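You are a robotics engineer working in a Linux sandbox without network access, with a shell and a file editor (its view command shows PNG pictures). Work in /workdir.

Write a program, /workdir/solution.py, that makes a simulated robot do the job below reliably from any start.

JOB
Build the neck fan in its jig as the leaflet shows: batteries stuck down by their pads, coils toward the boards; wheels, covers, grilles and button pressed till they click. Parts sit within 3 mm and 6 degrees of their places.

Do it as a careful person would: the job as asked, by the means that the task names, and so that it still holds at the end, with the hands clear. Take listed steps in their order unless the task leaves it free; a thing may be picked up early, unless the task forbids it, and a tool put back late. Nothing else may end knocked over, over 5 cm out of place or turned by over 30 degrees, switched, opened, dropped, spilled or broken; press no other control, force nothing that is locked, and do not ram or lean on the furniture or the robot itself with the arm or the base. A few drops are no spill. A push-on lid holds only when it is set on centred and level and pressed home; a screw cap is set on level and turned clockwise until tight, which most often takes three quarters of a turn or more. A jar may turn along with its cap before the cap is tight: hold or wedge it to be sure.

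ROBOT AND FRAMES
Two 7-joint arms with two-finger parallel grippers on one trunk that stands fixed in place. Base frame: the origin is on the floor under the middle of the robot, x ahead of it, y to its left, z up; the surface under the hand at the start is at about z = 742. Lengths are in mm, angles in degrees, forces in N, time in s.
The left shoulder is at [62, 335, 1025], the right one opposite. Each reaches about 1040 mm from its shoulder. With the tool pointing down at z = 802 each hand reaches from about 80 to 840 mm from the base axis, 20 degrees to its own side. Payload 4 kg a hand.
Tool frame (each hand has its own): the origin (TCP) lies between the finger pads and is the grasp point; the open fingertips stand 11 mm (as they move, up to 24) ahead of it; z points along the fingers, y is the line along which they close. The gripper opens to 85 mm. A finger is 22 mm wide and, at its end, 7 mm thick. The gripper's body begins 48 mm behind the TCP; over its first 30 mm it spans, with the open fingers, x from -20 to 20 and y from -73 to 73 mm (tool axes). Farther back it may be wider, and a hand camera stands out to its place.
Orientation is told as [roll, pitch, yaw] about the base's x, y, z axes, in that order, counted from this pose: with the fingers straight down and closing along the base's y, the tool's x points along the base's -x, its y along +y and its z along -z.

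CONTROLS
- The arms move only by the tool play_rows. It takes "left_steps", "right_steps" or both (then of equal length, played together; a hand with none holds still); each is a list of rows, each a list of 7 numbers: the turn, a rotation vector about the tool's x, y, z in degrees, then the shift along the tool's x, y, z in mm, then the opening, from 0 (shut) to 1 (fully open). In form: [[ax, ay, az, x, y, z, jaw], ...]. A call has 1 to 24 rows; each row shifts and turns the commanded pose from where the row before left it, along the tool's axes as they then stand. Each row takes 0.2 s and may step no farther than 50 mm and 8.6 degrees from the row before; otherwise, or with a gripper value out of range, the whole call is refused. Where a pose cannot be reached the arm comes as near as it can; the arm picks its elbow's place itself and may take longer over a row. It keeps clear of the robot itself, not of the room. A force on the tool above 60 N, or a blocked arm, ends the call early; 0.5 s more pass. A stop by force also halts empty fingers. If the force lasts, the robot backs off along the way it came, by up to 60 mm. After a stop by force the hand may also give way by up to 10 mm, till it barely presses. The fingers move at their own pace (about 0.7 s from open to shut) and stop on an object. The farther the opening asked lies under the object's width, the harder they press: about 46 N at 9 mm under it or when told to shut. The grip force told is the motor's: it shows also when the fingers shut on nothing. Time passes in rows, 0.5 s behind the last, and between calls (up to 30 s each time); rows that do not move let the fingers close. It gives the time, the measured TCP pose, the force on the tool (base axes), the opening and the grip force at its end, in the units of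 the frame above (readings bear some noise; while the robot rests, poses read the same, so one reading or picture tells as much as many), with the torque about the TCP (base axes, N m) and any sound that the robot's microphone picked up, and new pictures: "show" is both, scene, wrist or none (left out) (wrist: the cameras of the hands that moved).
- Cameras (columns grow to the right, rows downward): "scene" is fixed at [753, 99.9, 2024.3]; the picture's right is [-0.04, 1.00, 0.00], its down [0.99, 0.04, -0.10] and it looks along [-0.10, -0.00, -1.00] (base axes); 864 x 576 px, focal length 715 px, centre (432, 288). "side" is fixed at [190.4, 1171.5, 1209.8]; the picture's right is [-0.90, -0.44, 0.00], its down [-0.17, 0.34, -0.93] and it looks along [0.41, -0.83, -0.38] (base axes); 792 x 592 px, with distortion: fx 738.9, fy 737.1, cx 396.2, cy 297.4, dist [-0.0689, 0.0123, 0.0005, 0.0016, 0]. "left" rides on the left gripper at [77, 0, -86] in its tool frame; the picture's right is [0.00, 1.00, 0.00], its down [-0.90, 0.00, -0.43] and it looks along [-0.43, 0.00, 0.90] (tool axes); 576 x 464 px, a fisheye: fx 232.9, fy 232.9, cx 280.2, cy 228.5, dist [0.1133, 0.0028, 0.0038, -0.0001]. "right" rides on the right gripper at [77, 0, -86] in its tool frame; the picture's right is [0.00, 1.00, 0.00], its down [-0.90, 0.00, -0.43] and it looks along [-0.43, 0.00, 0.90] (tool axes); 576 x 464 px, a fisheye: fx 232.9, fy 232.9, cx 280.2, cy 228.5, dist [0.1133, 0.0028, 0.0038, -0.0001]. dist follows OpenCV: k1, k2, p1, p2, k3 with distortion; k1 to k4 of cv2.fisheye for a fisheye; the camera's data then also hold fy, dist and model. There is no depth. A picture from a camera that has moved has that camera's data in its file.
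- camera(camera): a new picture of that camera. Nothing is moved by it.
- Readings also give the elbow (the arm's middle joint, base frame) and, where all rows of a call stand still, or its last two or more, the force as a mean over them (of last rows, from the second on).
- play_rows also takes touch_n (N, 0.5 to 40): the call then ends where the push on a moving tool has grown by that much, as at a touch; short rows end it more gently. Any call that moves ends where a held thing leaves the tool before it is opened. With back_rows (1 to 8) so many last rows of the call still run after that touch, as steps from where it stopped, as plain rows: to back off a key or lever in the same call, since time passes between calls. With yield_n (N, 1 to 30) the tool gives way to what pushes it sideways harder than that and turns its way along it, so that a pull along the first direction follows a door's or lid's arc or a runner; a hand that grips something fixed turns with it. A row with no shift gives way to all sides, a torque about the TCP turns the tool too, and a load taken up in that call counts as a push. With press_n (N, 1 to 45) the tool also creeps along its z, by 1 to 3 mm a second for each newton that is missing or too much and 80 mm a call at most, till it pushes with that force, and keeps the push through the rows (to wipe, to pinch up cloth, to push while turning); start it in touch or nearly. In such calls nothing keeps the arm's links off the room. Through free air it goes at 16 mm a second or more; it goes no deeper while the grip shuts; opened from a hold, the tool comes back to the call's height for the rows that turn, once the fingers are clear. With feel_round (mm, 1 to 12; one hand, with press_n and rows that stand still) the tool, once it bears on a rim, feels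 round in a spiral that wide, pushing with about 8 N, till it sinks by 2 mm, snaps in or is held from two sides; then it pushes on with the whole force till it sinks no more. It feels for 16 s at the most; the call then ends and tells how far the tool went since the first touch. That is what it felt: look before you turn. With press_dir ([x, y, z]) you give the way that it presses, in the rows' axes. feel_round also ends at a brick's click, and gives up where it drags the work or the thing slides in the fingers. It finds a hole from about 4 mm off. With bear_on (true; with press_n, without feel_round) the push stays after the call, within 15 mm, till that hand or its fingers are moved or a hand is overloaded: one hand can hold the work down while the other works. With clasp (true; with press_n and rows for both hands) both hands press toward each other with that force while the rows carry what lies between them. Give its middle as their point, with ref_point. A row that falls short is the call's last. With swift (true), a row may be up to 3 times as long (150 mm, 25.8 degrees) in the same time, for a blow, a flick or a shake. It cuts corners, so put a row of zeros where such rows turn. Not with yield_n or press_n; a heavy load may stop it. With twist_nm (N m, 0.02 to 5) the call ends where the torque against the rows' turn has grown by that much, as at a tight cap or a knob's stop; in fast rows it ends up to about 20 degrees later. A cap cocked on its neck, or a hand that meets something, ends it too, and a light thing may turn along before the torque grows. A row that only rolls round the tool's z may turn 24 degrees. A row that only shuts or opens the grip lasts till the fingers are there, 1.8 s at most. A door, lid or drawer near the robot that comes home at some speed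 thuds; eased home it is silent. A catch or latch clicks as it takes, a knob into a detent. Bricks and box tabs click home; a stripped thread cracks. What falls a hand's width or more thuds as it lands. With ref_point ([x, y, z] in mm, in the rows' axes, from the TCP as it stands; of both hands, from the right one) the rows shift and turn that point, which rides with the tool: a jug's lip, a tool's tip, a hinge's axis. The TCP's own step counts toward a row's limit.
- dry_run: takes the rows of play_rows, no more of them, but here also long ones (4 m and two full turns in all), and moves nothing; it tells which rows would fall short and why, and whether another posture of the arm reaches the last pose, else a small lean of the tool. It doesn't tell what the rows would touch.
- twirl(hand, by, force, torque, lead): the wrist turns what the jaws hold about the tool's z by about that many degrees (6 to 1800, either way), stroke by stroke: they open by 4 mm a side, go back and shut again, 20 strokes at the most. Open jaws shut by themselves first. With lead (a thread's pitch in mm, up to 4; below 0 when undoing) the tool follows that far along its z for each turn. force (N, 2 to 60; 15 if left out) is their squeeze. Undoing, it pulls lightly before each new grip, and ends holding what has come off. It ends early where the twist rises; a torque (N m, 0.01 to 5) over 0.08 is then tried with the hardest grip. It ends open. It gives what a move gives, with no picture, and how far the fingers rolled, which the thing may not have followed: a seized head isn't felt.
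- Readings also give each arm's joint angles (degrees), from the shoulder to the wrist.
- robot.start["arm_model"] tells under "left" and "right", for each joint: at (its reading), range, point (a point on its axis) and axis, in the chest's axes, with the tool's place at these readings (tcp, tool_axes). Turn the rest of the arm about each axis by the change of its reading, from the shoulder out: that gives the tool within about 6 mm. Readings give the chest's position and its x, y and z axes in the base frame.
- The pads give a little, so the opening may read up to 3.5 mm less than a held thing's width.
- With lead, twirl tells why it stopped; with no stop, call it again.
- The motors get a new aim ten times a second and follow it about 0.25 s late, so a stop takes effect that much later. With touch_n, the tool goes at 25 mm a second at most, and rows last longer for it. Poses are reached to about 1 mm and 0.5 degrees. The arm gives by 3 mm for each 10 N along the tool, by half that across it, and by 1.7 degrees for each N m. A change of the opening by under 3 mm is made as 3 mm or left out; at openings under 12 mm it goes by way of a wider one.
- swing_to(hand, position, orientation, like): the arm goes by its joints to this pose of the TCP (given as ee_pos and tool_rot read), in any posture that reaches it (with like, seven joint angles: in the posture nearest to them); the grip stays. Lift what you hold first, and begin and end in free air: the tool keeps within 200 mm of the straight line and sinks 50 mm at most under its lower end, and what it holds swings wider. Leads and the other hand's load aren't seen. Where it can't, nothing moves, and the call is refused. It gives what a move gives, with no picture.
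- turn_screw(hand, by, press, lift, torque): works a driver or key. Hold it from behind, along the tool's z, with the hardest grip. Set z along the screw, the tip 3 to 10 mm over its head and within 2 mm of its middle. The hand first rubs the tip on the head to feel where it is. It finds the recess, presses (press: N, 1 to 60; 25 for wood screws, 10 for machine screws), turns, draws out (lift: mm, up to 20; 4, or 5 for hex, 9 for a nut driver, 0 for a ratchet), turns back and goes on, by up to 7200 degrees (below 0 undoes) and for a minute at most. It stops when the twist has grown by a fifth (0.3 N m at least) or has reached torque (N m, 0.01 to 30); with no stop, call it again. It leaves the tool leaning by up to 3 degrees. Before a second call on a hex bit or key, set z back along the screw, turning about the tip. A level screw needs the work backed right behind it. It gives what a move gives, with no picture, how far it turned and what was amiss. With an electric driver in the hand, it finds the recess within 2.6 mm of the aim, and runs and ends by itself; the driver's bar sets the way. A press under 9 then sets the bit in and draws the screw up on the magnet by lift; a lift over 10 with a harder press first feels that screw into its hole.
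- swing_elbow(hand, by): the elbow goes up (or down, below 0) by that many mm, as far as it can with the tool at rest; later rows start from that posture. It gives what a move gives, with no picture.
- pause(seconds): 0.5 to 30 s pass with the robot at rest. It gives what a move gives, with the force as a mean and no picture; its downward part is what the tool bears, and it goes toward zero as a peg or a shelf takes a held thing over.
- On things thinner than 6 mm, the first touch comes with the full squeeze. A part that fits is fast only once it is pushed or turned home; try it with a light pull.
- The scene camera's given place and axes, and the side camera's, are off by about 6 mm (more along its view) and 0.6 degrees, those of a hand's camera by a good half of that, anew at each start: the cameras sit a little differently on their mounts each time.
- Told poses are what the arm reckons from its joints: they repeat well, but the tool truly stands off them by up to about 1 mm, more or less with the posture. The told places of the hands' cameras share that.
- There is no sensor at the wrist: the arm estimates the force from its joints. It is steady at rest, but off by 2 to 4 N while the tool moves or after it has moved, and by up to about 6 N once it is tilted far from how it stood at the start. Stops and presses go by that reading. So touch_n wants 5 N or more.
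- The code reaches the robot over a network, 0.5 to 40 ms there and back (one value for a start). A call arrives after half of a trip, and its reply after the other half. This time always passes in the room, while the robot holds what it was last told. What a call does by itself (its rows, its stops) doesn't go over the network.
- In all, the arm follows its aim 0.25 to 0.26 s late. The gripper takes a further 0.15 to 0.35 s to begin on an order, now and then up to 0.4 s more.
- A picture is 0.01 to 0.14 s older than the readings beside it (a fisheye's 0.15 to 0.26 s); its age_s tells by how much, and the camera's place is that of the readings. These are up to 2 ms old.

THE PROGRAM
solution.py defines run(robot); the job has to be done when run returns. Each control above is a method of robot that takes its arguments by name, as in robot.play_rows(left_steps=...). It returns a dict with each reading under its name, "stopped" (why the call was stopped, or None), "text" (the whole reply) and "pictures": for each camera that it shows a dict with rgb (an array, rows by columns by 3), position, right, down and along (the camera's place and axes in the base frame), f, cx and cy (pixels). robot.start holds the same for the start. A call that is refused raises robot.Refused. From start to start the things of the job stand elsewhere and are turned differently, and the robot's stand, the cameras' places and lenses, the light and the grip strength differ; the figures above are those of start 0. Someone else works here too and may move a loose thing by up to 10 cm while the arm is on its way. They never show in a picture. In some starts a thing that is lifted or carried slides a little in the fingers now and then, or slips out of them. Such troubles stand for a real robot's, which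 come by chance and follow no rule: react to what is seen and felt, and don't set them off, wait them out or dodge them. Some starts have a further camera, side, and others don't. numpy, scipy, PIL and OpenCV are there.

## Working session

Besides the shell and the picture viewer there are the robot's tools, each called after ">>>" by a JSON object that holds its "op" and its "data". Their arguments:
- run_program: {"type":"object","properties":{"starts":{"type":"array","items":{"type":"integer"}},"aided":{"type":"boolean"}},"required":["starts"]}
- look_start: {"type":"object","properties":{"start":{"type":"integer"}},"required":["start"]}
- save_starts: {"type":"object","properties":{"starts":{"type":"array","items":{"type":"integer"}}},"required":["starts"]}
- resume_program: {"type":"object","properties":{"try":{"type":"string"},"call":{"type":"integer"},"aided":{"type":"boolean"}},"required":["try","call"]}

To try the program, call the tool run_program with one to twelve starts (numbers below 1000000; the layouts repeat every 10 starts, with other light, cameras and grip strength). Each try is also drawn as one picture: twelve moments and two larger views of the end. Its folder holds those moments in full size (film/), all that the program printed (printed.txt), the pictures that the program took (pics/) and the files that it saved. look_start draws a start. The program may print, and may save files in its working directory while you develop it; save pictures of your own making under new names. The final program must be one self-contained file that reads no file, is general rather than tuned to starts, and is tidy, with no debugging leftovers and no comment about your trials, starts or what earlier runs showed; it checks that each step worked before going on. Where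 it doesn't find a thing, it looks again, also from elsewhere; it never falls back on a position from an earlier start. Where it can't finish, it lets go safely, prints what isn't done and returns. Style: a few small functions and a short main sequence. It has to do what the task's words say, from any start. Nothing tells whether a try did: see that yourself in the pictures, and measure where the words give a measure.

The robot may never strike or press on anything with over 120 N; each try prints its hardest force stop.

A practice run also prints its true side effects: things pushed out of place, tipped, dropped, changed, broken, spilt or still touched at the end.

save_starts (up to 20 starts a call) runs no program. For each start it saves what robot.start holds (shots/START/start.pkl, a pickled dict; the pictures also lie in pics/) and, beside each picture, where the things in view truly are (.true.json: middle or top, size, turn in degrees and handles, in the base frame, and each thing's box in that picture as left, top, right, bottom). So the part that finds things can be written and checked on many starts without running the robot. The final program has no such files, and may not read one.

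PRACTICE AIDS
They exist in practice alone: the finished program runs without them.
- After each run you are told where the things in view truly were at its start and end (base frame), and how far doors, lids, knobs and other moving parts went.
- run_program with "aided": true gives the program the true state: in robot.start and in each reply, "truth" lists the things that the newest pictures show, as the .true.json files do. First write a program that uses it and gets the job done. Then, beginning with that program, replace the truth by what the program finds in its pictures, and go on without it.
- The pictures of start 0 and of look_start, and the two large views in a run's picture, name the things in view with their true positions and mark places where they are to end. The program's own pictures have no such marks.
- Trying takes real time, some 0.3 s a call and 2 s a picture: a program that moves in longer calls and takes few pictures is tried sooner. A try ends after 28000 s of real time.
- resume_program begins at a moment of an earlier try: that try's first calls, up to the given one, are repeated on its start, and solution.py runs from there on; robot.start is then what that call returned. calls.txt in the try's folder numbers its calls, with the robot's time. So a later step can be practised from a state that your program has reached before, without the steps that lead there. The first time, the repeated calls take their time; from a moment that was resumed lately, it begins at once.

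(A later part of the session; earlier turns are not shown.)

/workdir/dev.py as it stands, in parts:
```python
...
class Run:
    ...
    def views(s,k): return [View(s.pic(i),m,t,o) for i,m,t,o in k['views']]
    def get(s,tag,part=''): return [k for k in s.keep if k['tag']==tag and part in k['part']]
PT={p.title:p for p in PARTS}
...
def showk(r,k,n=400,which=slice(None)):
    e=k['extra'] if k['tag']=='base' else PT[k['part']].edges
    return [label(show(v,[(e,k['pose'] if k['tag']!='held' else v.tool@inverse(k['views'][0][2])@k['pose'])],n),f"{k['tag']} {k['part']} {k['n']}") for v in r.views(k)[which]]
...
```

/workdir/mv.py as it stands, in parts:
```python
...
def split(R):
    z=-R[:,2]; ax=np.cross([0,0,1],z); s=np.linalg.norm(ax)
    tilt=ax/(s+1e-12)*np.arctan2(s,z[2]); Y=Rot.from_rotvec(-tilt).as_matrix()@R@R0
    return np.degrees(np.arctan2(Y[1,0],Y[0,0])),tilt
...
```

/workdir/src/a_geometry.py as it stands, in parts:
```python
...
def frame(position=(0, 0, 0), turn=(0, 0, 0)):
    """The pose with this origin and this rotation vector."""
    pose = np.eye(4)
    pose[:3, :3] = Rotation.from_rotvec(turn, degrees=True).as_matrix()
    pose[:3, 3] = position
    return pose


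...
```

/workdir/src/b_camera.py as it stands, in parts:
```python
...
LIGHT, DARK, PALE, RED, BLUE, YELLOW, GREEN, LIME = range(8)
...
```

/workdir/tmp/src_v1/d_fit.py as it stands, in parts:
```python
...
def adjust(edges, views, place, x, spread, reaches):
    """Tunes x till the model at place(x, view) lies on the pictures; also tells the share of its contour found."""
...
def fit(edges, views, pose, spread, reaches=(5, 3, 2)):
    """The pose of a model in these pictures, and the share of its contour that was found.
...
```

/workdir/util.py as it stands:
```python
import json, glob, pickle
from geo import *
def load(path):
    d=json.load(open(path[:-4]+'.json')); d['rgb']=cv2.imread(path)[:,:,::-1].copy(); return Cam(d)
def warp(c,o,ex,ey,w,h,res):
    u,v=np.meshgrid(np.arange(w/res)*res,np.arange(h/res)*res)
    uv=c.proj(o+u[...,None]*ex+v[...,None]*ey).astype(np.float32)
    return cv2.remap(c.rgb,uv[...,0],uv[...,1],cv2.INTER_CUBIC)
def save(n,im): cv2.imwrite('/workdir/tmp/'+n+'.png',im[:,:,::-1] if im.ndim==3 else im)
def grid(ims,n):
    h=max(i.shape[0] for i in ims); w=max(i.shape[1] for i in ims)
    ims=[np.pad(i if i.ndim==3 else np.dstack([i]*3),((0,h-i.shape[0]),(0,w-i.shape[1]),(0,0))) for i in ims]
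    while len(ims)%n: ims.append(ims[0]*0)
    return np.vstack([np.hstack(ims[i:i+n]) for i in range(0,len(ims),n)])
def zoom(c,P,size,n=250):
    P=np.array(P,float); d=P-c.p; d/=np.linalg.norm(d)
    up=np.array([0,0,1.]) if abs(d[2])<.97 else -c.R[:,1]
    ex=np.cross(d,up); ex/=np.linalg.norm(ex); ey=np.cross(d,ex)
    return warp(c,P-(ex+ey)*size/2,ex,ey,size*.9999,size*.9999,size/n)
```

```bash
cd /workdir; sed -n '/PART left board/,$p' runs/021_start5/out.txt | grep -v "coil\|spots\|last look" | sed 's/  */ /g' | cut -c1-130
```

```text
[796 1348s] PART left board
[808 1372s] seen left board left [324.16 550.25 0.45 -0. -0. 28.33] 0.98
[808 1372s] grasp left turn 0 cost 4.37 4.37 [ 39.46 347.32 766.35 -0. -0. 78.88]
[814 1382s] true held charging board [ 1.04 -3.42 24.5 ] 0
[815 1383s] grip 5.4 42.4 [-0.42 0.16 -0.12 0.1 -0.2 0.04] [-0.2 0.6 1.3]
[823 1395s] held [ 0.17 -0.04 -0.01 -0. -0.05 0.02 -0.02 0.26] 0.97 | [ 1.57 -2.39 -0.96] 0.97
[823 1395s] base [ 0.47 -0.64 -0.16 -0. -0. 0.01] 0.94
[829 1402s] lower [0 0] True [ 0.17 -0.08 0.44] [-0.5 0.5 3.2]
[840 1420s] seen left board left [638.38 233.74 22.45 0. -0. 0.02] 0.85
[840 1420s] base [-0.24 0.32 0.19 0. -0. -0.17] 0.86
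[840 1420s] CHECK left board [ 0.3 -0.08 0.51 0. 0.01 -0.06] rise 0.51 [41.64 71.49 10.75 0. -0. -0.4 ]
[840 1420s] PART neck band
[851 1448s] seen neck band left [784.79 395.17 0.58 0. -0. 49.57] 0.93
[851 1448s] grasp left turn -360 cost 20.66 20.66 [ 7.32 754.95 766.62 -11.84 -10.76 -47.75]
[857 1456s] true held neck band [-3.33 20.21 22.7 ] 0
[858 1457s] grip 15.0 44.5 [-0.04 0.21 -0.1 -0.2 0.1 0.36] [-1. -0.1 -0.2]
[866 1468s] held [ 0.42 -0.37 0.01 -0. 0.01 -0.08 -0.04 -0.28] 0.5 | [-0.27 5.7 2.7 ] 0.53
[870 1474s] lower [0 0] True [ 0.63 -0.37 1.38] [-0.5 0.6 1.1]
[872 1477s] lower [0.8 0. ] True [0.73 0.23 1.68] [-0.9 1.4 1.4]
[874 1480s] lower [0.4 0.69] True [0.03 0.73 1.68] [-0.5 1.1 1.7]
[876 1483s] lower [-0.4 0.69] True [0.13 0.93 1.48] [-0.3 -0.5 0.4]
[878 1486s] lower [-0.8 0. ] True [-0.47 -0.37 1.48] [-2.5 -0.8 0.4]
[880 1489s] lower [-0.4 -0.69] True [-1.07 -0.47 1.38] [-2.1 -0.3 1. ]
[882 1492s] lower [ 0.4 -0.69] True [ 0.53 -0.17 1.78] [-1.5 -0.7 0.6]
[884 1495s] lower [1.39 0.8 ] True [1.03 0.63 1.78] [-0.3 0.4 -0.5]
[886 1498s] lower [0. 1.6] True [0.83 1.73 1.68] [-1.5 0. 0.7]
[888 1501s] lower [-1.39 0.8 ] True [-1.77 1.13 1.48] [-0.1 0.8 -0.1]
[890 1504s] lower [-1.39 -0.8 ] True [-1.07 -0.87 1.28] [1.3 0.5 0.3]
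[892 1507s] lower [-0. -1.6] True [ 0.03 -1.47 1.68] [-0.3 -0.6 0.5]
[894 1510s] lower [ 1.39 -0.8 ] True [ 1.33 -0.47 1.78] [-0.9 -0.6 0.9]
[896 1513s] lower [-1.39 -0.8 ] True [-0.87 -0.97 1.68] [-0.1 0.7 1.2]
[907 1530s] seen neck band left [666.12 161.24 18.93 0. -0. 0.77] 0.85
[907 1530s] CHECK neck band [-1.15 -1.22 1.73 0. -0. 0.35] rise 1.73 [68.85 -1.22 7.23 0. -0. 0.35]
[907 1530s] PART right cover
[919 1557s] seen right cover right [ 521.2 -122.23 0.26 0. -0. 0.19] 1.0
[919 1557s] grasp right turn 0 cost 1.35 1.35 [ 21.53 566.74 763.02 0. -0. -21.34]
[925 1565s] true held right shell cover [ 4.31 -5.31 15.13] 0
[926 1566s] grip 51.7 42.8 [-0.34 0.28 0.73 0.3 -0. 0.12] [2.4 0.6 0.9]
[928 1570s] STOP stopped in row 10 (right hand): the held thing left the tool; the commanded pose is now the measured one
[928 1570s] TROUBLE it slipped out of the fingers
[938 1584s] seen right cover right [513.28 -34.19 0.35 0. -0. 10.29] 1.0
[938 1584s] grasp left turn 0 cost 1.05 1.05 [-34.22 626.69 763.11 0. -0. 44.5 ]
[950 1618s] seen right cover left [514.4 -33.93 0.29 0. -0. 10.6 ] 1.0
[956 1628s] true held right shell cover [ 2.25 -5.99 17.9 ] 0
[957 1629s] grip 51.7 42.9 [-0.28 0.2 -1.14 -0. -0. -0.14] [0.5 1. 1.6]
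[959 1634s] true held right shell cover [-3.16 -5.12 18.2 ] 0
[964 1638s] held [ 2.56 -0.18 0.09 -0.03 -0.08 -0.83 -0.02 0.1 ] 0.68 | [-1.62 5.89 -3.93] 0.74
[964 1638s] TROUBLE it slid in the fingers
[967 1644s] set down [513.28 -34.19 738.21 0. -0. 10.29] [-0.04 -0.24 0.15]
[978 1659s] seen right cover left [508.02 -34.89 0.09 0. -0. 10.3 ] 1.0
[978 1659s] grasp left turn 0 cost 1.02 1.02 [-34.54 622.73 762.85 0. -0. 44.84]
[984 1670s] true held right shell cover [ 3.33 -5.77 15.3 ] 0
[985 1671s] grip 52.0 42.9 [-0.72 -0.28 0.46 0.2 -0.3 0.33] [-1.6 1. -1.4]
[992 1680s] held [ 0.25 -0.43 0.03 -0.01 0.37 -0.22 0. 0.12] 0.96 | [0.28 0.03 0.6 ] 0.96
[992 1680s] base [ 0.76 -0.24 0. -0. -0. -0.1 ] 0.98
[996 1685s] lower [0 0] False [ 0.71 -0.46 -0.04] [-0.6 0.6 4.9]
[1007 1701s] seen right cover left [516.48 86.38 31.46 -0. -0. -0.04] 0.9
[1007 1701s] base [ 0. 0. 0. -0. -0. 0.] 0.0
[1007 1701s] CHECK right cover [ 0.83 0.24 0.24 -0. 0. -0.36] rise 0.24 [-81.33 -74.97 19.75 -0. -0. -0.46]
[1009 1707s] press [ 0.62 -0.53 -0.96] [-1.5 0.5 3.3]
[1010 1708s] press [ 0.32 -0.63 -1.16] [-0.6 0.6 8.1]
[1011 1709s] press [ 0.52 -0.63 -1.36] [-1.8 0.6 12.9]
[1012 1710s] SOUND ['heard: snap'] [('heard', 'snap')]
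[1012 1710s] press [ 0.52 -0.73 -2.36] [-5.4 2.1 17.6]
[1023 1728s] seen right cover left [516.09 86.43 30.2 -0. -0. 0. ] 0.9
[1023 1728s] base [ 0. 0. 0. -0. -0. 0.] 0.0
[1023 1728s] CHECK right cover [ 0.43 0.3 -1.02 -0. 0. -0.32] rise -1.02 [-81.73 -74.91 18.49 -0. -0. -0.42]
[1023 1728s] PART left cover
[1035 1754s] seen left cover left [ 534.28 481.84 0.42 0. -0. -163.44] 1.0
[1035 1754s] grasp left turn None cost 40.34 40.34 [ 17.94 432.01 761.68 -0. 0. -1.38]
[1043 1768s] true held left shell cover [-2.57 -5.17 16.59] 1
[1044 1768s] grip 51.7 42.4 [-0.05 -0.06 -0.08 -0.1 0.1 -0.04] [-1.7 -0.2 -0.6]
[1048 1780s] set down [538.92 -46.81 737.87 0. 0. 169.01] [-0.28 -0.38 0.16]
[1059 1794s] seen left cover left [539.26 -47.02 0.21 -0. -0. 169. ] 1.0
[1059 1794s] grasp left turn 0 cost 3.56 3.56 [ -41.32 551.9 762.97 -0. 0. -149.67]
[1065 1804s] true held left shell cover [ 3.9 5.25 18.31] 0
[1066 1805s] grip 51.7 43.4 [-0.06 0.35 -0.37 0.1 0.2 -0.16] [-1.2 1.5 0.6]
[1068 1812s] true held left shell cover [-0.47 7. 18.32] 1
[1074 1818s] held [-2.66 -0.31 0.05 0.02 -0.11 0.05 -0. 0.05] 0.95 | [-3.17 0.67 -0.42] 0.96
[1074 1818s] TROUBLE it slid in the fingers
[1076 1824s] true held left shell cover [ 0.99 6.14 18.2 ] 1
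[1078 1829s] set down [539.26 -47.02 738.08 -0. -0. 169. ] [-1.03 0.44 0.36]
[1090 1849s] seen left cover left [542.5 -46.67 0.36 -0. -0. 168.9 ] 1.0
[1090 1849s] grasp left turn 0 cost 19.58 19.58 [ -41.11 553.32 765.36 8. -13.85 -149.99]
[1096 1858s] true held left shell cover [ 8.17 5.84 18.76] 0
[1097 1859s] grip 51.7 43.4 [ 0.29 0.35 0.04 0.02 -0.1 -0.28] [-2.4 0.9 1.7]
[1101 1869s] true held left shell cover [ 6.47 5.96 18.44] 0
[1105 1872s] held [ 0.37 -0.14 0.01 -0.02 0.21 0.01 0. -0.05] 0.94 | [0.39 0.02 0.26] 0.94
[1105 1872s] base [-0.04 -0.14 -0.08 -0. 0. -0.04] 0.92
[1111 1879s] lower [0 0] False [ 0.34 -0.31 -0.13] [-2.4 1.7 5.2]
[1122 1894s] seen left cover left [514.33 236.62 31.55 -0. -0. -0.07] 0.9
[1122 1894s] base [ 0. 0. 0. -0. -0. -0.] 0.0
[1122 1894s] CHECK left cover [ 0.39 0.1 0.3 0. 0. -0.11] rise 0.3 [-82.39 75.28 19.85 -0. -0. -0.49]
[1124 1900s] press [-0.43 0.27 -0.95] [ 0.4 -2.1 1.6]
[1125 1901s] press [-0.13 0.17 -1.15] [-1.2 -1.8 7.8]
[1126 1903s] press [ 0.17 -0.13 -1.55] [-2.3 -1. 14.5]
[1127 1904s] SOUND ['heard: snap'] [('heard', 'snap')]
[1127 1904s] press [ 0.07 0.07 -2.55] [-4.5 -0.7 18.6]
[1138 1920s] seen left cover left [514.37 236.55 30.47 0. -0. -0.04] 0.91
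[1138 1920s] base [ 0. 0. 0. -0. -0. -0.] 0.0
[1138 1920s] CHECK left cover [ 0.43 0.03 -0.78 0. 0. -0.08] rise -0.78 [-82.34 75.21 18.77 0. -0. -0.47]
[1138 1920s] PART right button
[1149 1940s] seen right button right [ 362.78 -288.22 1.43 0. -0. 0. ] 0.96
[1149 1940s] grasp left turn -300 cost 1.86 1.86 [-63.91 688.38 767.89 0. 0. 3.91]
[1160 1963s] seen right button left [ 363.99 -287.97 1.23 -0. -0. 0. ] 1.0
[1167 1974s] grip 12.9 42.9 [-0.09 -0.41 0.38 0.1 -0.2 0. ] [-1.1 -0.5 1.3]
[1175 1987s] held [ 0.38 -0.44 0.01 0. -0.01 -0. -0.01 -0.15] 0.53 | [-2.6 5.49 -3.63] 0.68
[1175 1987s] base [ 0.44 -0.37 -0.05 -0. 0. 0.15] 0.65
[1179 1991s] lower [0 0] True [ 0.79 -0.29 2.12] [-0.5 0.5 2.2]
[1190 2007s] seen right button left [638.71 89.33 46.56 0. 0. 0. ] 0.99
[1190 2007s] base [-0.51 -0.14 0.11 0. -0. 0.31] 0.89
[1190 2007s] CHECK right button [-0.35 -0.62 1.25 0. 0. -0.31] rise 1.25 [ 40.91 -72.92 34.86 0. -0. -0.42]
[1192 2013s] press [-0.11 -0.33 -0.86] [ 1.8 -0.6 3.2]
[1193 2014s] press [ 0.49 -0.53 -0.76] [0. 0.1 8.4]
[1194 2015s] press [ 0.89 -0.63 -0.96] [ 0. -0.3 13.4]
[1195 2016s] press [ 1.09 -0.73 -1.06] [-2.1 0.6 17.7]
[1196 2018s] SOUND ['heard: snap'] [('heard', 'snap')]
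[1196 2018s] press [ 0.99 -0.73 -2.26] [-2.6 0.9 21.6]
[1207 2035s] seen right button left [639.47 89.5 45.17 -0. 0. 0. ] 0.94
[1207 2035s] base [ 0.46 0.33 -0.08 0. -0. -0.07] 0.89
[1207 2035s] CHECK right button [-0.06 -0.63 -0.06 -0. 0. -0.23] rise -0.06 [ 41.67 -72.76 33.47 -0. -0. -0.42]
[1207 2035s] PART right grille
[1219 2057s] seen right grille right [ 570.35 -285.18 1.39 0. 0. 0. ] 1.0
[1219 2057s] grasp right turn 0 cost 0.7 0.7 [ 5.02 512.31 764.71 0. 0. -5.02]
[1226 2066s] grip 41.1 40.7 [-0.11 0.07 0.53 0.2 0.1 -0.4 ] [0.7 0.8 1.7]
[1234 2078s] held [ 0.4 0.24 0.01 -0. 0.03 -0. -0.01 -0.03] 0.97 | [-0.29 1.19 -0.91] 0.97
[1234 2078s] base [-0.05 0.12 -0.02 -0. -0. -0.06] 0.91
[1235 2080s] true held window plate [ 0.93 1.17 36.4 ] 0
[1239 2084s] true held window plate [-0. -0.14 33.3 ] 0
[1239 2084s] lower [0 0] True [ 0.46 -0.62 2.19] [ 1.8 -0.5 2. ]
[1250 2100s] seen right grille right [514.87 86.04 43.98 -0. -0. -0.06] 1.0
[1250 2100s] base [-0.02 0.18 0.07 0. -0. -0.21] 0.88
[1250 2100s] CHECK right grille [-0.14 -0.33 1.61 0. 0.01 0.21] rise 1.61 [-82. -74.74 31.98 0. 0. -0.25]
[1252 2105s] press [ 0.13 0.66 -1.18] [ 0. -0.9 0.5]
[1253 2106s] press [ 0.23 0.26 -1.38] [-0.4 -0.9 5.3]
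[1254 2107s] press [ 0.33 0.56 -1.48] [-2.2 -2.4 11. ]
[1255 2108s] press [ 0.23 0.76 -1.58] [-2.1 -2.8 15. ]
[1256 2109s] press [ 0.43 0.76 -1.78] [-3.4 -3.6 20.8]
[1257 2110s] SOUND ['heard: snap'] [('heard', 'snap')]
[1257 2110s] press [ 0.33 0.66 -2.78] [-4.7 -3.7 25. ]
[1268 2127s] seen right grille right [514.46 85.08 43.19 -0. 0. -0.06] 1.0
[1268 2127s] base [-0.54 -1.15 0.14 0. -0. 0.17] 0.88
[1268 2127s] CHECK right grille [-0.02 -0.14 0.68 0. 0.01 0.04] rise 0.68 [-82.42 -75.69 31.19 0. 0. -0.25]
[1268 2127s] PART left grille
[1281 2150s] seen left grille left [734.89 541.42 0.76 -0. 0. -0. ] 1.0
[1281 2150s] grasp left turn 345 cost 1.72 1.72 [ 17.39 707.23 764.09 0. 0. -2.39]
[1287 2158s] true held blue intake grille [-0.6 0.45 22.9 ] 0
[1288 2159s] STOP stopped in row 1 (left hand): the held thing left the tool; the commanded pose is now the measured one
[1288 2159s] TROUBLE it slipped out of the fingers
[1297 2171s] seen left grille left [735.22 541.04 1.11 -0. 0. -0. ] 1.0
[1297 2171s] grasp left turn 345 cost 1.72 1.72 [ 17.36 707.43 764.43 0. 0. -2.36]
[1304 2180s] grip 41.5 43.0 [ 0.39 -0.27 -0.14 -0.1 0.2 0. ] [-0.5 0.1 1. ]
[1312 2193s] held [ 0.47 -0.16 0.02 -0. 0.06 -0. -0.02 -0.07] 0.89 | [-0.25 1.18 -0.74] 0.91
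[1312 2193s] base [-0.19 -0.28 -0.08 0. -0. 0.06] 0.92
[1316 2198s] lower [0 0] True [ 0.59 -0.01 2.32] [-0.9 0.5 -0.4]
[1327 2212s] seen left grille left [513.9 236.17 43.99 -0. 0. 0.02] 1.0
[1327 2212s] base [-0.21 0.02 0.12 0. -0. -0.01] 0.83
[1327 2212s] CHECK left grille [-0.06 -0.12 1.68 -0. 0.01 0.01] rise 1.68 [-82.82 74.84 32.29 -0. -0. -0.4 ]
[1329 2218s] press [-0.5 0.13 -1.49] [-0.2 -0.1 0.3]
[1330 2220s] press [-0.1 0.03 -1.69] [-1.9 0.6 7.5]
[1331 2221s] press [-0.1 0.03 -1.89] [-3. 0.9 14.9]
[1332 2222s] press [-0.1 -0.07 -1.99] [-4.7 1.3 20.8]
[1333 2223s] SOUND ['heard: snap'] [('heard', 'snap')]
[1333 2223s] press [-0.3 -0.17 -2.89] [-4.8 1.8 26. ]
[1344 2239s] seen left grille left [513.62 236.51 42.57 -0. 0. 0.02] 1.0
[1344 2239s] base [-0.28 0.19 0.06 0. -0. 0.05] 0.84
[1344 2239s] CHECK left grille [-0.06 0.02 0.2 -0. 0.01 -0.04] rise 0.21 [-83.09 75.18 30.87 -0. -0. -0.4 ]
[1345 2244s] END real 1960 cpu 90 pics 298
```

View /workdir/runs/021_start5/film.png

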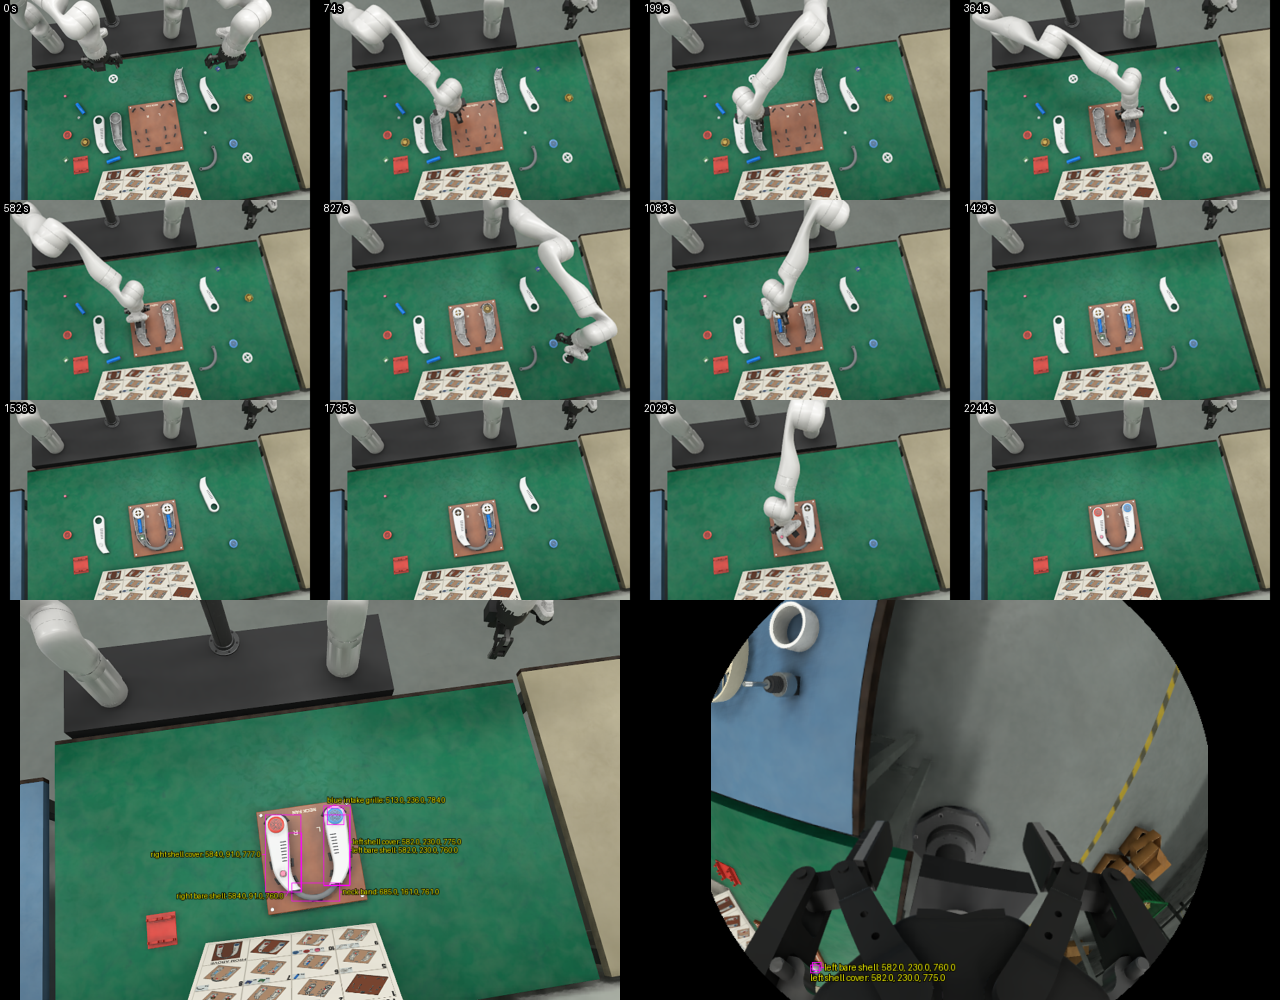

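```bash
cd /workdir && for s in 5 11 13 14 16 18; do echo "== $s"; awk '/PART/{p=$4" "$5} /true held/{th=$0} /  held/{h=$0} / grip /{g=$0} /TROUBLE/{print p":",$0; if($0~/slid in/){print "     ",h; print "     ",th}; if($0~/slipped|hold of/)print "     ",g}' runs/021_start$s/out.txt | grep -v "no room" | sed 's/  */ /g' | cut -c1-130; done; python3 - <<'EOF'
from dev import *
ims=[]
for s,p in ((11,'right board'),(18,'right board'),(16,'right motor'),(5,'neck band')):
    r=Run(f'021_start{s}')
    ims+=showk(r,r.get('held',p)[-1],400)[-2:]
save('a',grid(ims,4))
EOF
```

```text
== 5
left window: [478 816s] TROUBLE the fingers did not get hold of it
 [477 814s] grip 0.0 27.7 [ 1.9 -0.42 -4.13 0.33 0.1 0.24] [-1.7 -2. 4.6]
right battery: [555 943s] TROUBLE it slid in the fingers
 [555 943s] held [ 1.53 -0.12 0.02 0. -0.12 -0.24 -0.02 -0.03] 0.99 | [ 0.52 1.7 -1.05] 1.0
 [549 938s] true held padded battery [ 1.56 0.27 22.7 ] 1
right battery: [585 990s] TROUBLE it slid in the fingers
 [585 990s] held [ 1.77 -0.19 0.02 0. -0.14 -0.14 -0.03 -0.05] 0.97 | [ 0.42 2.56 -1.17] 1.0
 [579 985s] true held padded battery [ 0.87 -0.01 24.31] 1
right cover: [928 1570s] TROUBLE it slipped out of the fingers
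 [926 1566s] grip 51.7 42.8 [-0.34 0.28 0.73 0.3 -0. 0.12] [2.4 0.6 0.9]
right cover: [964 1638s] TROUBLE it slid in the fingers
 [964 1638s] held [ 2.56 -0.18 0.09 -0.03 -0.08 -0.83 -0.02 0.1 ] 0.68 | [-1.62 5.89 -3.93] 0.74
 [959 1634s] true held right shell cover [-3.16 -5.12 18.2 ] 0
left cover: [1074 1818s] TROUBLE it slid in the fingers
 [1074 1818s] held [-2.66 -0.31 0.05 0.02 -0.11 0.05 -0. 0.05] 0.95 | [-3.17 0.67 -0.42] 0.96
 [1068 1812s] true held left shell cover [-0.47 7. 18.32] 1
left grille: [1288 2159s] TROUBLE it slipped out of the fingers
 [1226 2066s] grip 41.1 40.7 [-0.11 0.07 0.53 0.2 0.1 -0.4 ] [0.7 0.8 1.7]
== 11
right board: [644 1098s] TROUBLE it slid in the fingers
 [644 1098s] held [ 0.61 0.1 0.01 -0. -0.03 0.31 -0.02 0.18] 0.46 | [ 1.57 1.13 -28.9 ] 0.61
 [636 1088s] true held control board [ 1.78 5.84 23.69] 0
right board: [672 1138s] TROUBLE it slid in the fingers
 [672 1138s] held [ 1.2 0.08 0.01 -0. -0.03 0.71 -0.01 0.17] 0.48 | [ 1.94 0.71 -29.11] 0.65
 [636 1088s] true held control board [ 1.78 5.84 23.69] 0
== 13
left shell: [154 297s] TROUBLE it slipped out of the fingers
 [146 286s] grip 48.6 26.2 [ 0.14 -1.51 -3.02 0.17 0. 0.21] [0.7 3.2 4.4]
left window: [481 798s] TROUBLE it slipped out of the fingers
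 [480 797s] grip 13.1 40.8 [-0.21 -0.4 0.19 -0. 0.1 -0.07] [-0.2 -0.5 -0.3]
right board: [664 1091s] TROUBLE it slid in the fingers
 [664 1091s] held [ 0.97 0.01 0.01 0. -0.01 0.04 -0. 0.08] 0.45 | [ 2.42 0.83 -30.01] 0.61
 [662 1090s] true held control board [-1.37 -5.69 24.11] 0
right board: [692 1134s] TROUBLE it slid in the fingers
 [692 1134s] held [ 2.11 0.02 0.03 0. -0.01 -0.28 -0.01 0.08] 0.36 | [ 2.75 2. -29.52] 0.55
 [687 1129s] true held control board [-1.21 -5.06 25.3 ] 0
== 14
== 16
right motor: [180 324s] TROUBLE it slid in the fingers
 [180 324s] held [ 0.56 0.23 0. 0. -0.02 -0. 0. 0.07] 0.25 | [ 4.34 -6.78 -7.71] 0.36
 [172 313s] true held blower motor [-1.53 -0.04 21.69] 0
right motor: [206 365s] TROUBLE it slipped out of the fingers
 [201 356s] grip 13.9 43.8 [-0.03 0.22 0.52 0.09 -0.1 0.1 ] [-1.3 -1. 0.5]
right motor: [241 422s] TROUBLE it slid in the fingers
 [241 422s] held [-1.04 0.66 -0.02 0. -0.02 0. -0.01 0.03] 0.32 | [-1.13 -3.75 -5.46] 0.39
 [172 313s] true held blower motor [-1.53 -0.04 21.69] 0
== 18
right board: [702 1201s] TROUBLE it slid in the fingers
 [702 1201s] held [ 1.52 0.04 0.02 -0. -0.05 0.48 -0. 0.17] 0.52 | [ 2.99 0.6 -29.28] 0.63
 [694 1192s] true held control board [ 2.01 5.1 25.02] 0
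right board: [730 1244s] TROUBLE it slid in the fingers
 [730 1244s] held [ 0.54 -0.05 0. -0. -0.02 0.66 -0.01 0.2 ] 0.47 | [ 1.66 0.3 -27.65] 0.62
 [694 1192s] true held control board [ 2.01 5.1 25.02] 0
```

View /workdir/tmp/a.png

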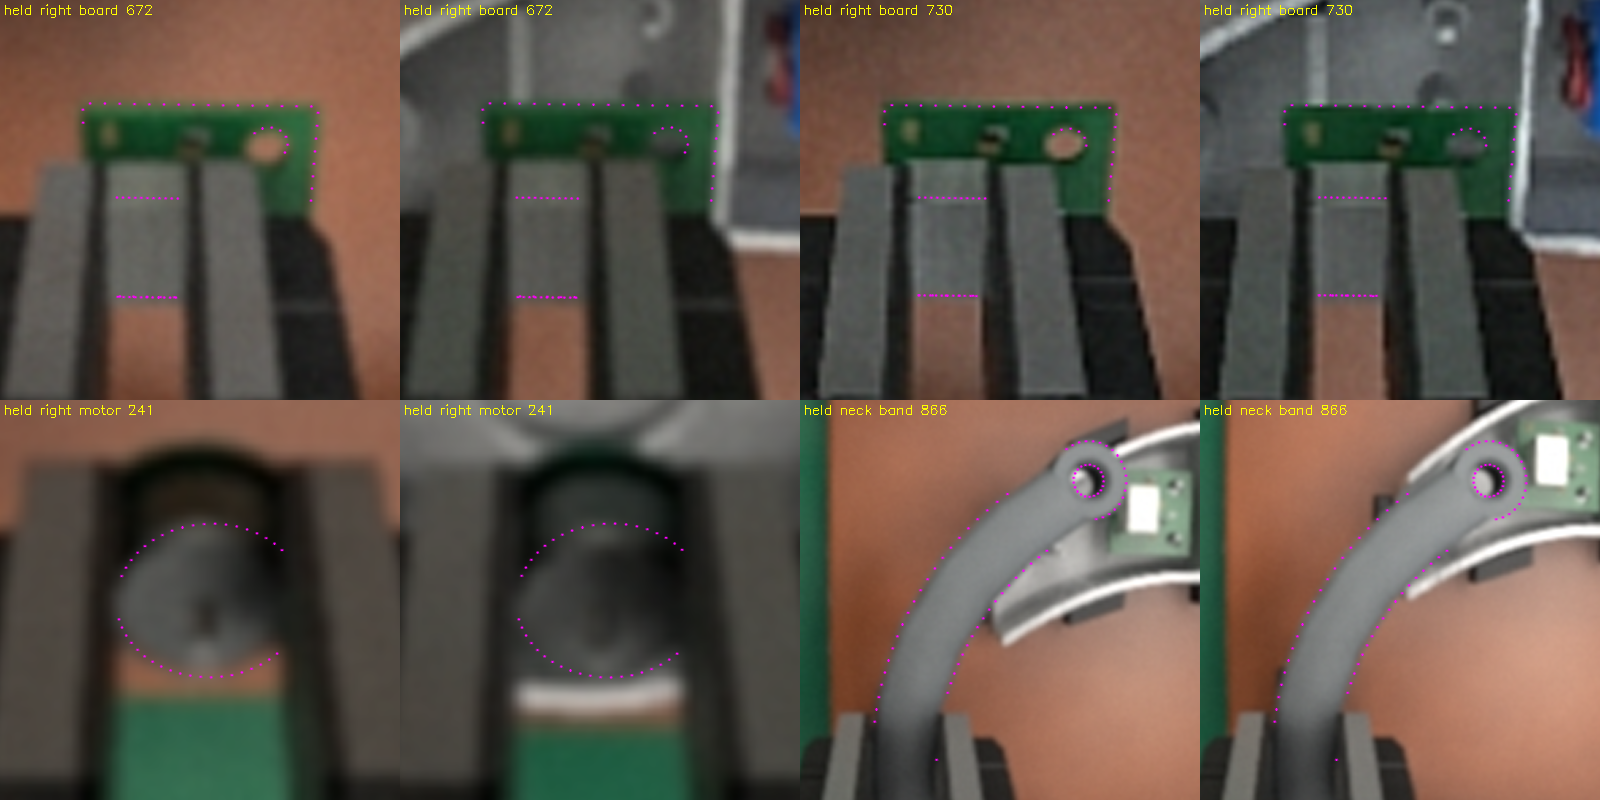

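```bash
cd /workdir && cat > stats.py <<'EOF'
import sys,re,glob,collections,numpy as np
np.set_printoptions(suppress=True,linewidth=200,precision=1)
def nums(s): return [float(x) for x in re.findall(r'-?\d+\.?\d*(?:e-?\d+)?',s)]
S=collections.defaultdict(lambda:collections.defaultdict(list))
for f in sorted(sum([glob.glob(f'/workdir/runs/{p}/out.txt') for p in sys.argv[1].split(',')],[])):
    last={}
    for l in open(f):
        t=l.split(']',1)[1].strip()
        if t.startswith('PART'): part=t.split()[-1]; key=t; n=0
        elif 'part' not in dir(): continue
        elif t.startswith('grip '): S['grip'][part].append(nums(t)[:5])
        elif t.startswith('held'): v=nums(t); S['held'][part].append([v[0],v[1],v[8]*10,v[-1]*10])
        elif t.startswith('lower [0 0]'): S['lower'][part].append(nums(t)[2:5]+[1])
        elif t.startswith('lower'): S['lower'][part][-1][3]+=1
        elif t.startswith('CHECK'): last[key]=nums(t)[:7]
        elif t.startswith('seen'):
            v=nums(t)
            if v[-1]>.6: S['seen table' if v[2]<4 else 'seen seat'][part].append([v[2],v[-1]*10])
    for k,v in last.items(): S['final'][k.split()[-1]].append(v[:3]+v[5:])
    del part
for k in sys.argv[2:] or S:
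    print('==',k)
    for p,v in S[k].items(): v=np.array(v); print(f'{p:8}',len(v),'med',np.median(v,0),'min',v.min(0),'max',v.max(0))
EOF
python3 stats.py '021_*' | sed 's/  */ /g'
cat > tmp/q20.py <<'EOF'
from dev import *
import collections
R=collections.defaultdict(list)
for s in (5,11,13,14,16,18):
    r=Run(f'021_start{s}')
    for k in r.keep:
        p=PT[k['part']]
        if LIGHT not in p.edges[:,8] or k['tag']=='base': continue
        V=r.views(k); row=[]
        for K in (0,.5,1):
            for v in V: v.channels[LIGHT]=getattr(v,'low',v.channels[LIGHT]); v.low=v.channels[LIGHT]; v.channels[LIGHT]=v.low+K*(v.low+v.channels[DARK])
            if k['tag']=='held':
                sq=min(V[0].opening/p.grips[0][3],1) if p.grips[0][3]>30 else 1
                x,sh=adjust(p.edges,V,lambda x,v:v.tool@frame(x[:3],(0,0,x[3]))@np.diag([1,sq+x[4],1,1])@k['extra'],np.zeros(5),(.7,.5,.1,1,.02),(3,2,2)); row+=[sh*10,x[0]]
            else:
                P,sh=fit(p.edges,V,k['pose'],(3,3,3 if k['tag']=='seen' else .2,.01,.01,2)); row+=[sh*10,(P-k['pose'])[2,3]]
        if row[0]>6 or k['tag']=='held': R[k['tag'],k['part'] if 'board' in k['part'] else p.name].append(row)
np.set_printoptions(precision=1)
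for k,v in sorted(R.items()): v=np.array(v); print(k,len(v),'share',v[:,::2].mean(0),'min',v[:,::2].min(0),'x/z',v[:,1::2].mean(0),v[:,1::2].std(0))
EOF
python3 - < tmp/q20.py | sed 's/  */ /g'
```

```text
== seen table
shell 15 med [0.5 9.9] min [-0.2 9.7] max [ 0.9 10. ]
motor 13 med [-0.4 10. ] min [-2.1 10. ] max [ 0.4 10. ]
wheel 12 med [0.3 8.8] min [-0.2 8.3] max [0.8 8.9]
plate 15 med [ 0.1 10. ] min [-0.5 9.9] max [ 0.5 10. ]
battery 17 med [ 0. 10.] min [-0.6 9.8] max [ 0.7 10. ]
board 19 med [0.3 7.9] min [-0.3 7.3] max [1. 9.8]
band 9 med [0.6 9.3] min [0.1 9.1] max [0.8 9.6]
cover 7 med [ 0.3 10. ] min [ 0.1 10. ] max [ 0.4 10. ]
button 2 med [1.3 9.8] min [1.2 9.6] max [ 1.4 10. ]
grille 3 med [ 1.1 10. ] min [ 0.8 10. ] max [ 1.4 10. ]
== grip
shell 14 med [49. 27.5 0. 0. -0.7] min [48.3 24.1 -1. -1.5 -3. ] max [49.5 40.9 0.7 1. 0.8]
motor 13 med [13.9 44.2 -0.1 -0. 0.3] min [13.6 41.6 -0.5 -0.8 -0.6] max [14.1 45.2 0.6 0.3 0.9]
wheel 11 med [40.6 40.4 -0. -0.1 -0.6] min [38.8 24.3 -0.5 -0.7 -0.7] max [41. 42.1 0.5 0.3 0.7]
plate 13 med [13.3 40.4 -0.1 0. -0.1] min [ 0. 27.7 -0.6 -0.7 -4.1] max [13.7 44.1 1.9 0.3 0.5]
battery 14 med [18. 44.6 -0.2 -0. 0. ] min [17.9 41.7 -0.8 -0.5 -0.8] max [18. 45. 0.5 0.8 0.9]
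board 15 med [ 8.4 31.9 -0.2 0. -0.1] min [ 5.4 29.5 -0.4 -0.6 -0.6] max [12.4 43.2 0.9 0.7 0.4]
band 1 med [15. 44.5 -0. 0.2 -0.1] min [15. 44.5 -0. 0.2 -0.1] max [15. 44.5 -0. 0.2 -0.1]
cover 6 med [51.7 42.9 -0.2 0.2 -0. ] min [51.7 42.4 -0.7 -0.3 -1.1] max [52. 43.4 0.3 0.3 0.7]
button 1 med [12.9 42.9 -0.1 -0.4 0.4] min [12.9 42.9 -0.1 -0.4 0.4] max [12.9 42.9 -0.1 -0.4 0.4]
grille 2 med [41.3 41.9 0.1 -0.1 0.2] min [41.1 40.7 -0.1 -0.3 -0.1] max [41.5 43. 0.4 0.1 0.5]
== held
shell 13 med [-0.1 0.1 9. 9.1] min [-0.4 -0.2 8.7 8.5] max [0.8 0.4 9.2 9.3]
motor 12 med [0.3 0. 5.5 5. ] min [-1.2 -1. 2.5 3.6] max [0.6 0.8 7.7 8.7]
wheel 10 med [0.2 0. 6.5 6.4] min [-0.5 -0.2 5.7 5.6] max [0.6 0.5 7.2 7.1]
plate 10 med [0.1 0. 8.3 8.7] min [-0.7 -0.3 7.3 7.4] max [0.5 0.3 8.8 8.9]
battery 12 med [0.1 0. 9.8 9.9] min [-0.8 -0.2 7.8 7.8] max [ 1.8 0.3 10. 10. ]
board 12 med [0.6 0. 4.8 6.2] min [-0.7 -0.2 3.6 5.3] max [2.1 0.2 9.7 9.7]
band 1 med [ 0.4 -0.4 5. 5.3] min [ 0.4 -0.4 5. 5.3] max [ 0.4 -0.4 5. 5.3]
cover 4 med [ 0.3 -0.2 9.4 9.5] min [-2.7 -0.4 6.8 7.4] max [ 2.6 -0.1 9.6 9.6]
button 1 med [ 0.4 -0.4 5.3 6.8] min [ 0.4 -0.4 5.3 6.8] max [ 0.4 -0.4 5.3 6.8]
grille 2 med [0.4 0. 9.3 9.4] min [ 0.4 -0.2 8.9 9.1] max [0.5 0.2 9.7 9.7]
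== lower
shell 12 med [0.3 0.1 0.3 1. ] min [-0.3 -0.4 0.1 1. ] max [1.2 0.5 0.4 1. ]
motor 10 med [ 0.4 0.2 -0.8 1. ] min [-0.2 -0.8 -1.6 1. ] max [ 1.1 0.7 -0.1 1. ]
plate 10 med [0.4 0. 0.2 1. ] min [-0.6 -0.6 -1.3 1. ] max [0.9 0.7 0.7 1. ]
board 6 med [0.8 0.1 0.3 1. ] min [ 0.2 -0.4 -0.1 1. ] max [1.3 0.6 3.7 2. ]
band 1 med [ 0.6 -0.4 1.4 14. ] min [ 0.6 -0.4 1.4 14. ] max [ 0.6 -0.4 1.4 14. ]
cover 2 med [ 0.5 -0.4 -0.1 1. ] min [ 0.3 -0.5 -0.1 1. ] max [ 0.7 -0.3 -0. 1. ]
button 1 med [ 0.8 -0.3 2.1 1. ] min [ 0.8 -0.3 2.1 1. ] max [ 0.8 -0.3 2.1 1. ]
grille 2 med [ 0.5 -0.3 2.3 1. ] min [ 0.5 -0.6 2.2 1. ] max [ 0.6 -0. 2.3 1. ]
== seen seat
shell 13 med [12.4 9.9] min [11.9 9.8] max [13.4 10. ]
motor 13 med [13.8 10. ] min [11.2 10. ] max [14.6 10. ]
wheel 20 med [18.2 9.9] min [17. 9.8] max [20.1 10. ]
plate 10 med [31.1 9.3] min [30.2 8.6] max [31.6 9.9]
battery 20 med [14.2 10. ] min [13.5 9.9] max [14.6 10. ]
board 6 med [22.4 8.8] min [21.9 7.8] max [22.7 9.3]
band 1 med [18.9 8.5] min [18.9 8.5] max [18.9 8.5]
cover 4 med [31. 9.] min [30.2 9. ] max [31.6 9.1]
button 2 med [45.9 9.6] min [45.2 9.4] max [46.6 9.9]
grille 4 med [43.6 10. ] min [42.6 10. ] max [44. 10.]
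== final
shell 12 med [ 0. -0. 0.5 -0. 0.5] min [-0.5 -0.3 0.1 -0.2 0.1] max [1. 0.7 0.7 0.2 0.7]
motor 10 med [ 0.4 0.1 -0.4 -0. -0.4] min [ 0. -0.6 -1.3 -0.3 -1.3] max [ 0.7 0.5 -0.1 0.1 -0.1]
wheel 10 med [-0.5 0.1 -0.2 -0.1 -0.2] min [-0.6 -0.4 -0.4 -0.2 -0.4] max [0.7 0.5 0.1 0.1 0.1]
plate 10 med [ 0.2 -0. -0.1 0.3 -0.1] min [-0.2 -0.5 -0.6 -0.3 -0.6] max [0.4 0.4 0.1 1.6 0.1]
battery 10 med [-0.5 0. -0.6 0. -0.6] min [-1.4 -1.6 -0.7 -0.2 -0.7] max [ 0.2 0.7 -0.3 0.4 -0.3]
board 6 med [-0. -0.1 0.3 -0.2 0.3] min [-0.4 -0.4 0. -0.7 0. ] max [0.4 0.1 0.5 0.8 0.5]
band 1 med [-1.1 -1.2 1.7 0.3 1.7] min [-1.1 -1.2 1.7 0.3 1.7] max [-1.1 -1.2 1.7 0.3 1.7]
cover 2 med [ 0.4 0.2 -0.9 -0.2 -0.9] min [ 0.4 0. -1. -0.3 -1. ] max [ 0.4 0.3 -0.8 -0.1 -0.8]
button 1 med [-0.1 -0.6 -0.1 -0.2 -0.1] min [-0.1 -0.6 -0.1 -0.2 -0.1] max [-0.1 -0.6 -0.1 -0.2 -0.1]
grille 2 med [-0. -0.1 0.4 0. 0.4] min [-0.1 -0.1 0.2 -0. 0.2] max [-0. 0. 0.7 0. 0.7]
('held', 'cover') 4 share [8.8 8.8 8.8] min [6.8 6.8 6.8] x/z [0.1 0.1 0.1] [1.9 1.9 1.9]
('held', 'left board') 3 share [8.8 8.8 8.8] min [7.4 7.4 7.4] x/z [0.4 0.4 0.4] [0.2 0.2 0.2]
('held', 'motor') 12 share [5.5 5.9 6.2] min [2.5 2.6 2.7] x/z [-0. 0.1 0.1] [0.6 0.5 0.5]
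('held', 'neck band') 1 share [4.9 6.4 6.7] min [4.9 6.4 6.7] x/z [0.5 0.5 0.4] [0. 0. 0.]
('held', 'right board') 9 share [5. 6. 6.3] min [3.6 5. 5.4] x/z [0.9 0.7 0.7] [0.7 0.7 0.7]
('held', 'shell') 13 share [9. 9. 9.] min [8.7 8.7 8.7] x/z [-0.1 -0.1 -0.1] [0.3 0.3 0.3]
('held', 'window plate') 10 share [8.2 8.5 8.7] min [7.3 8. 8.1] x/z [0.1 0.1 0.1] [0.4 0.4 0.4]
('pre', 'cover') 6 share [9.8 9.8 9.8] min [9.5 9.5 9.3] x/z [-0. -0. -0.] [0.1 0.1 0.1]
('pre', 'left board') 4 share [9.3 9.3 9.3] min [9. 9. 9.] x/z [0. 0. 0.] [0. 0. 0.]
('pre', 'motor') 13 share [10. 10. 10.] min [10. 10. 10.] x/z [-0. -0. -0.] [0. 0. 0.]
('pre', 'neck band') 1 share [ 9.9 10. 10. ] min [ 9.9 10. 10. ] x/z [-0. -0. -0.] [0. 0. 0.]
('pre', 'right board') 10 share [7.4 7.4 7.4] min [6.3 6.3 6.2] x/z [0. 0. 0.] [0. 0. 0.]
('pre', 'shell') 14 share [9.9 9.9 9.9] min [9.6 9.6 9.6] x/z [-0. -0. -0.] [0.1 0.1 0.1]
('pre', 'window plate') 13 share [9.9 9.9 9.9] min [9.8 9.8 9.8] x/z [0. 0. 0.] [0.1 0.1 0.1]
('seen', 'cover') 11 share [9.6 9.6 9.6] min [9. 9. 9.] x/z [-0. 0. 0.] [0. 0. 0.]
('seen', 'left board') 7 share [9.1 9.1 9.1] min [7.8 7.8 7.8] x/z [ 0. -0. -0.] [0. 0. 0.]
('seen', 'motor') 26 share [10. 10. 10.] min [10. 10. 9.8] x/z [-0. -0.1 -0.1] [0. 0. 0.]
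('seen', 'neck band') 10 share [9.3 9.6 9.5] min [8.5 8.5 8.2] x/z [ 0. -0.2 -0.3] [0. 0.1 0.1]
('seen', 'right board') 18 share [8.1 8.1 8. ] min [7.3 7.3 7.2] x/z [ 0. -0. -0.] [0. 0. 0.]
('seen', 'shell') 28 share [9.9 9.9 9.9] min [9.7 9.7 9.7] x/z [-0. -0. -0.] [0. 0. 0.]
('seen', 'window plate') 25 share [9.7 9.6 9.6] min [8.6 8.5 8.2] x/z [ 0. -0. -0.] [0. 0. 0.]
```

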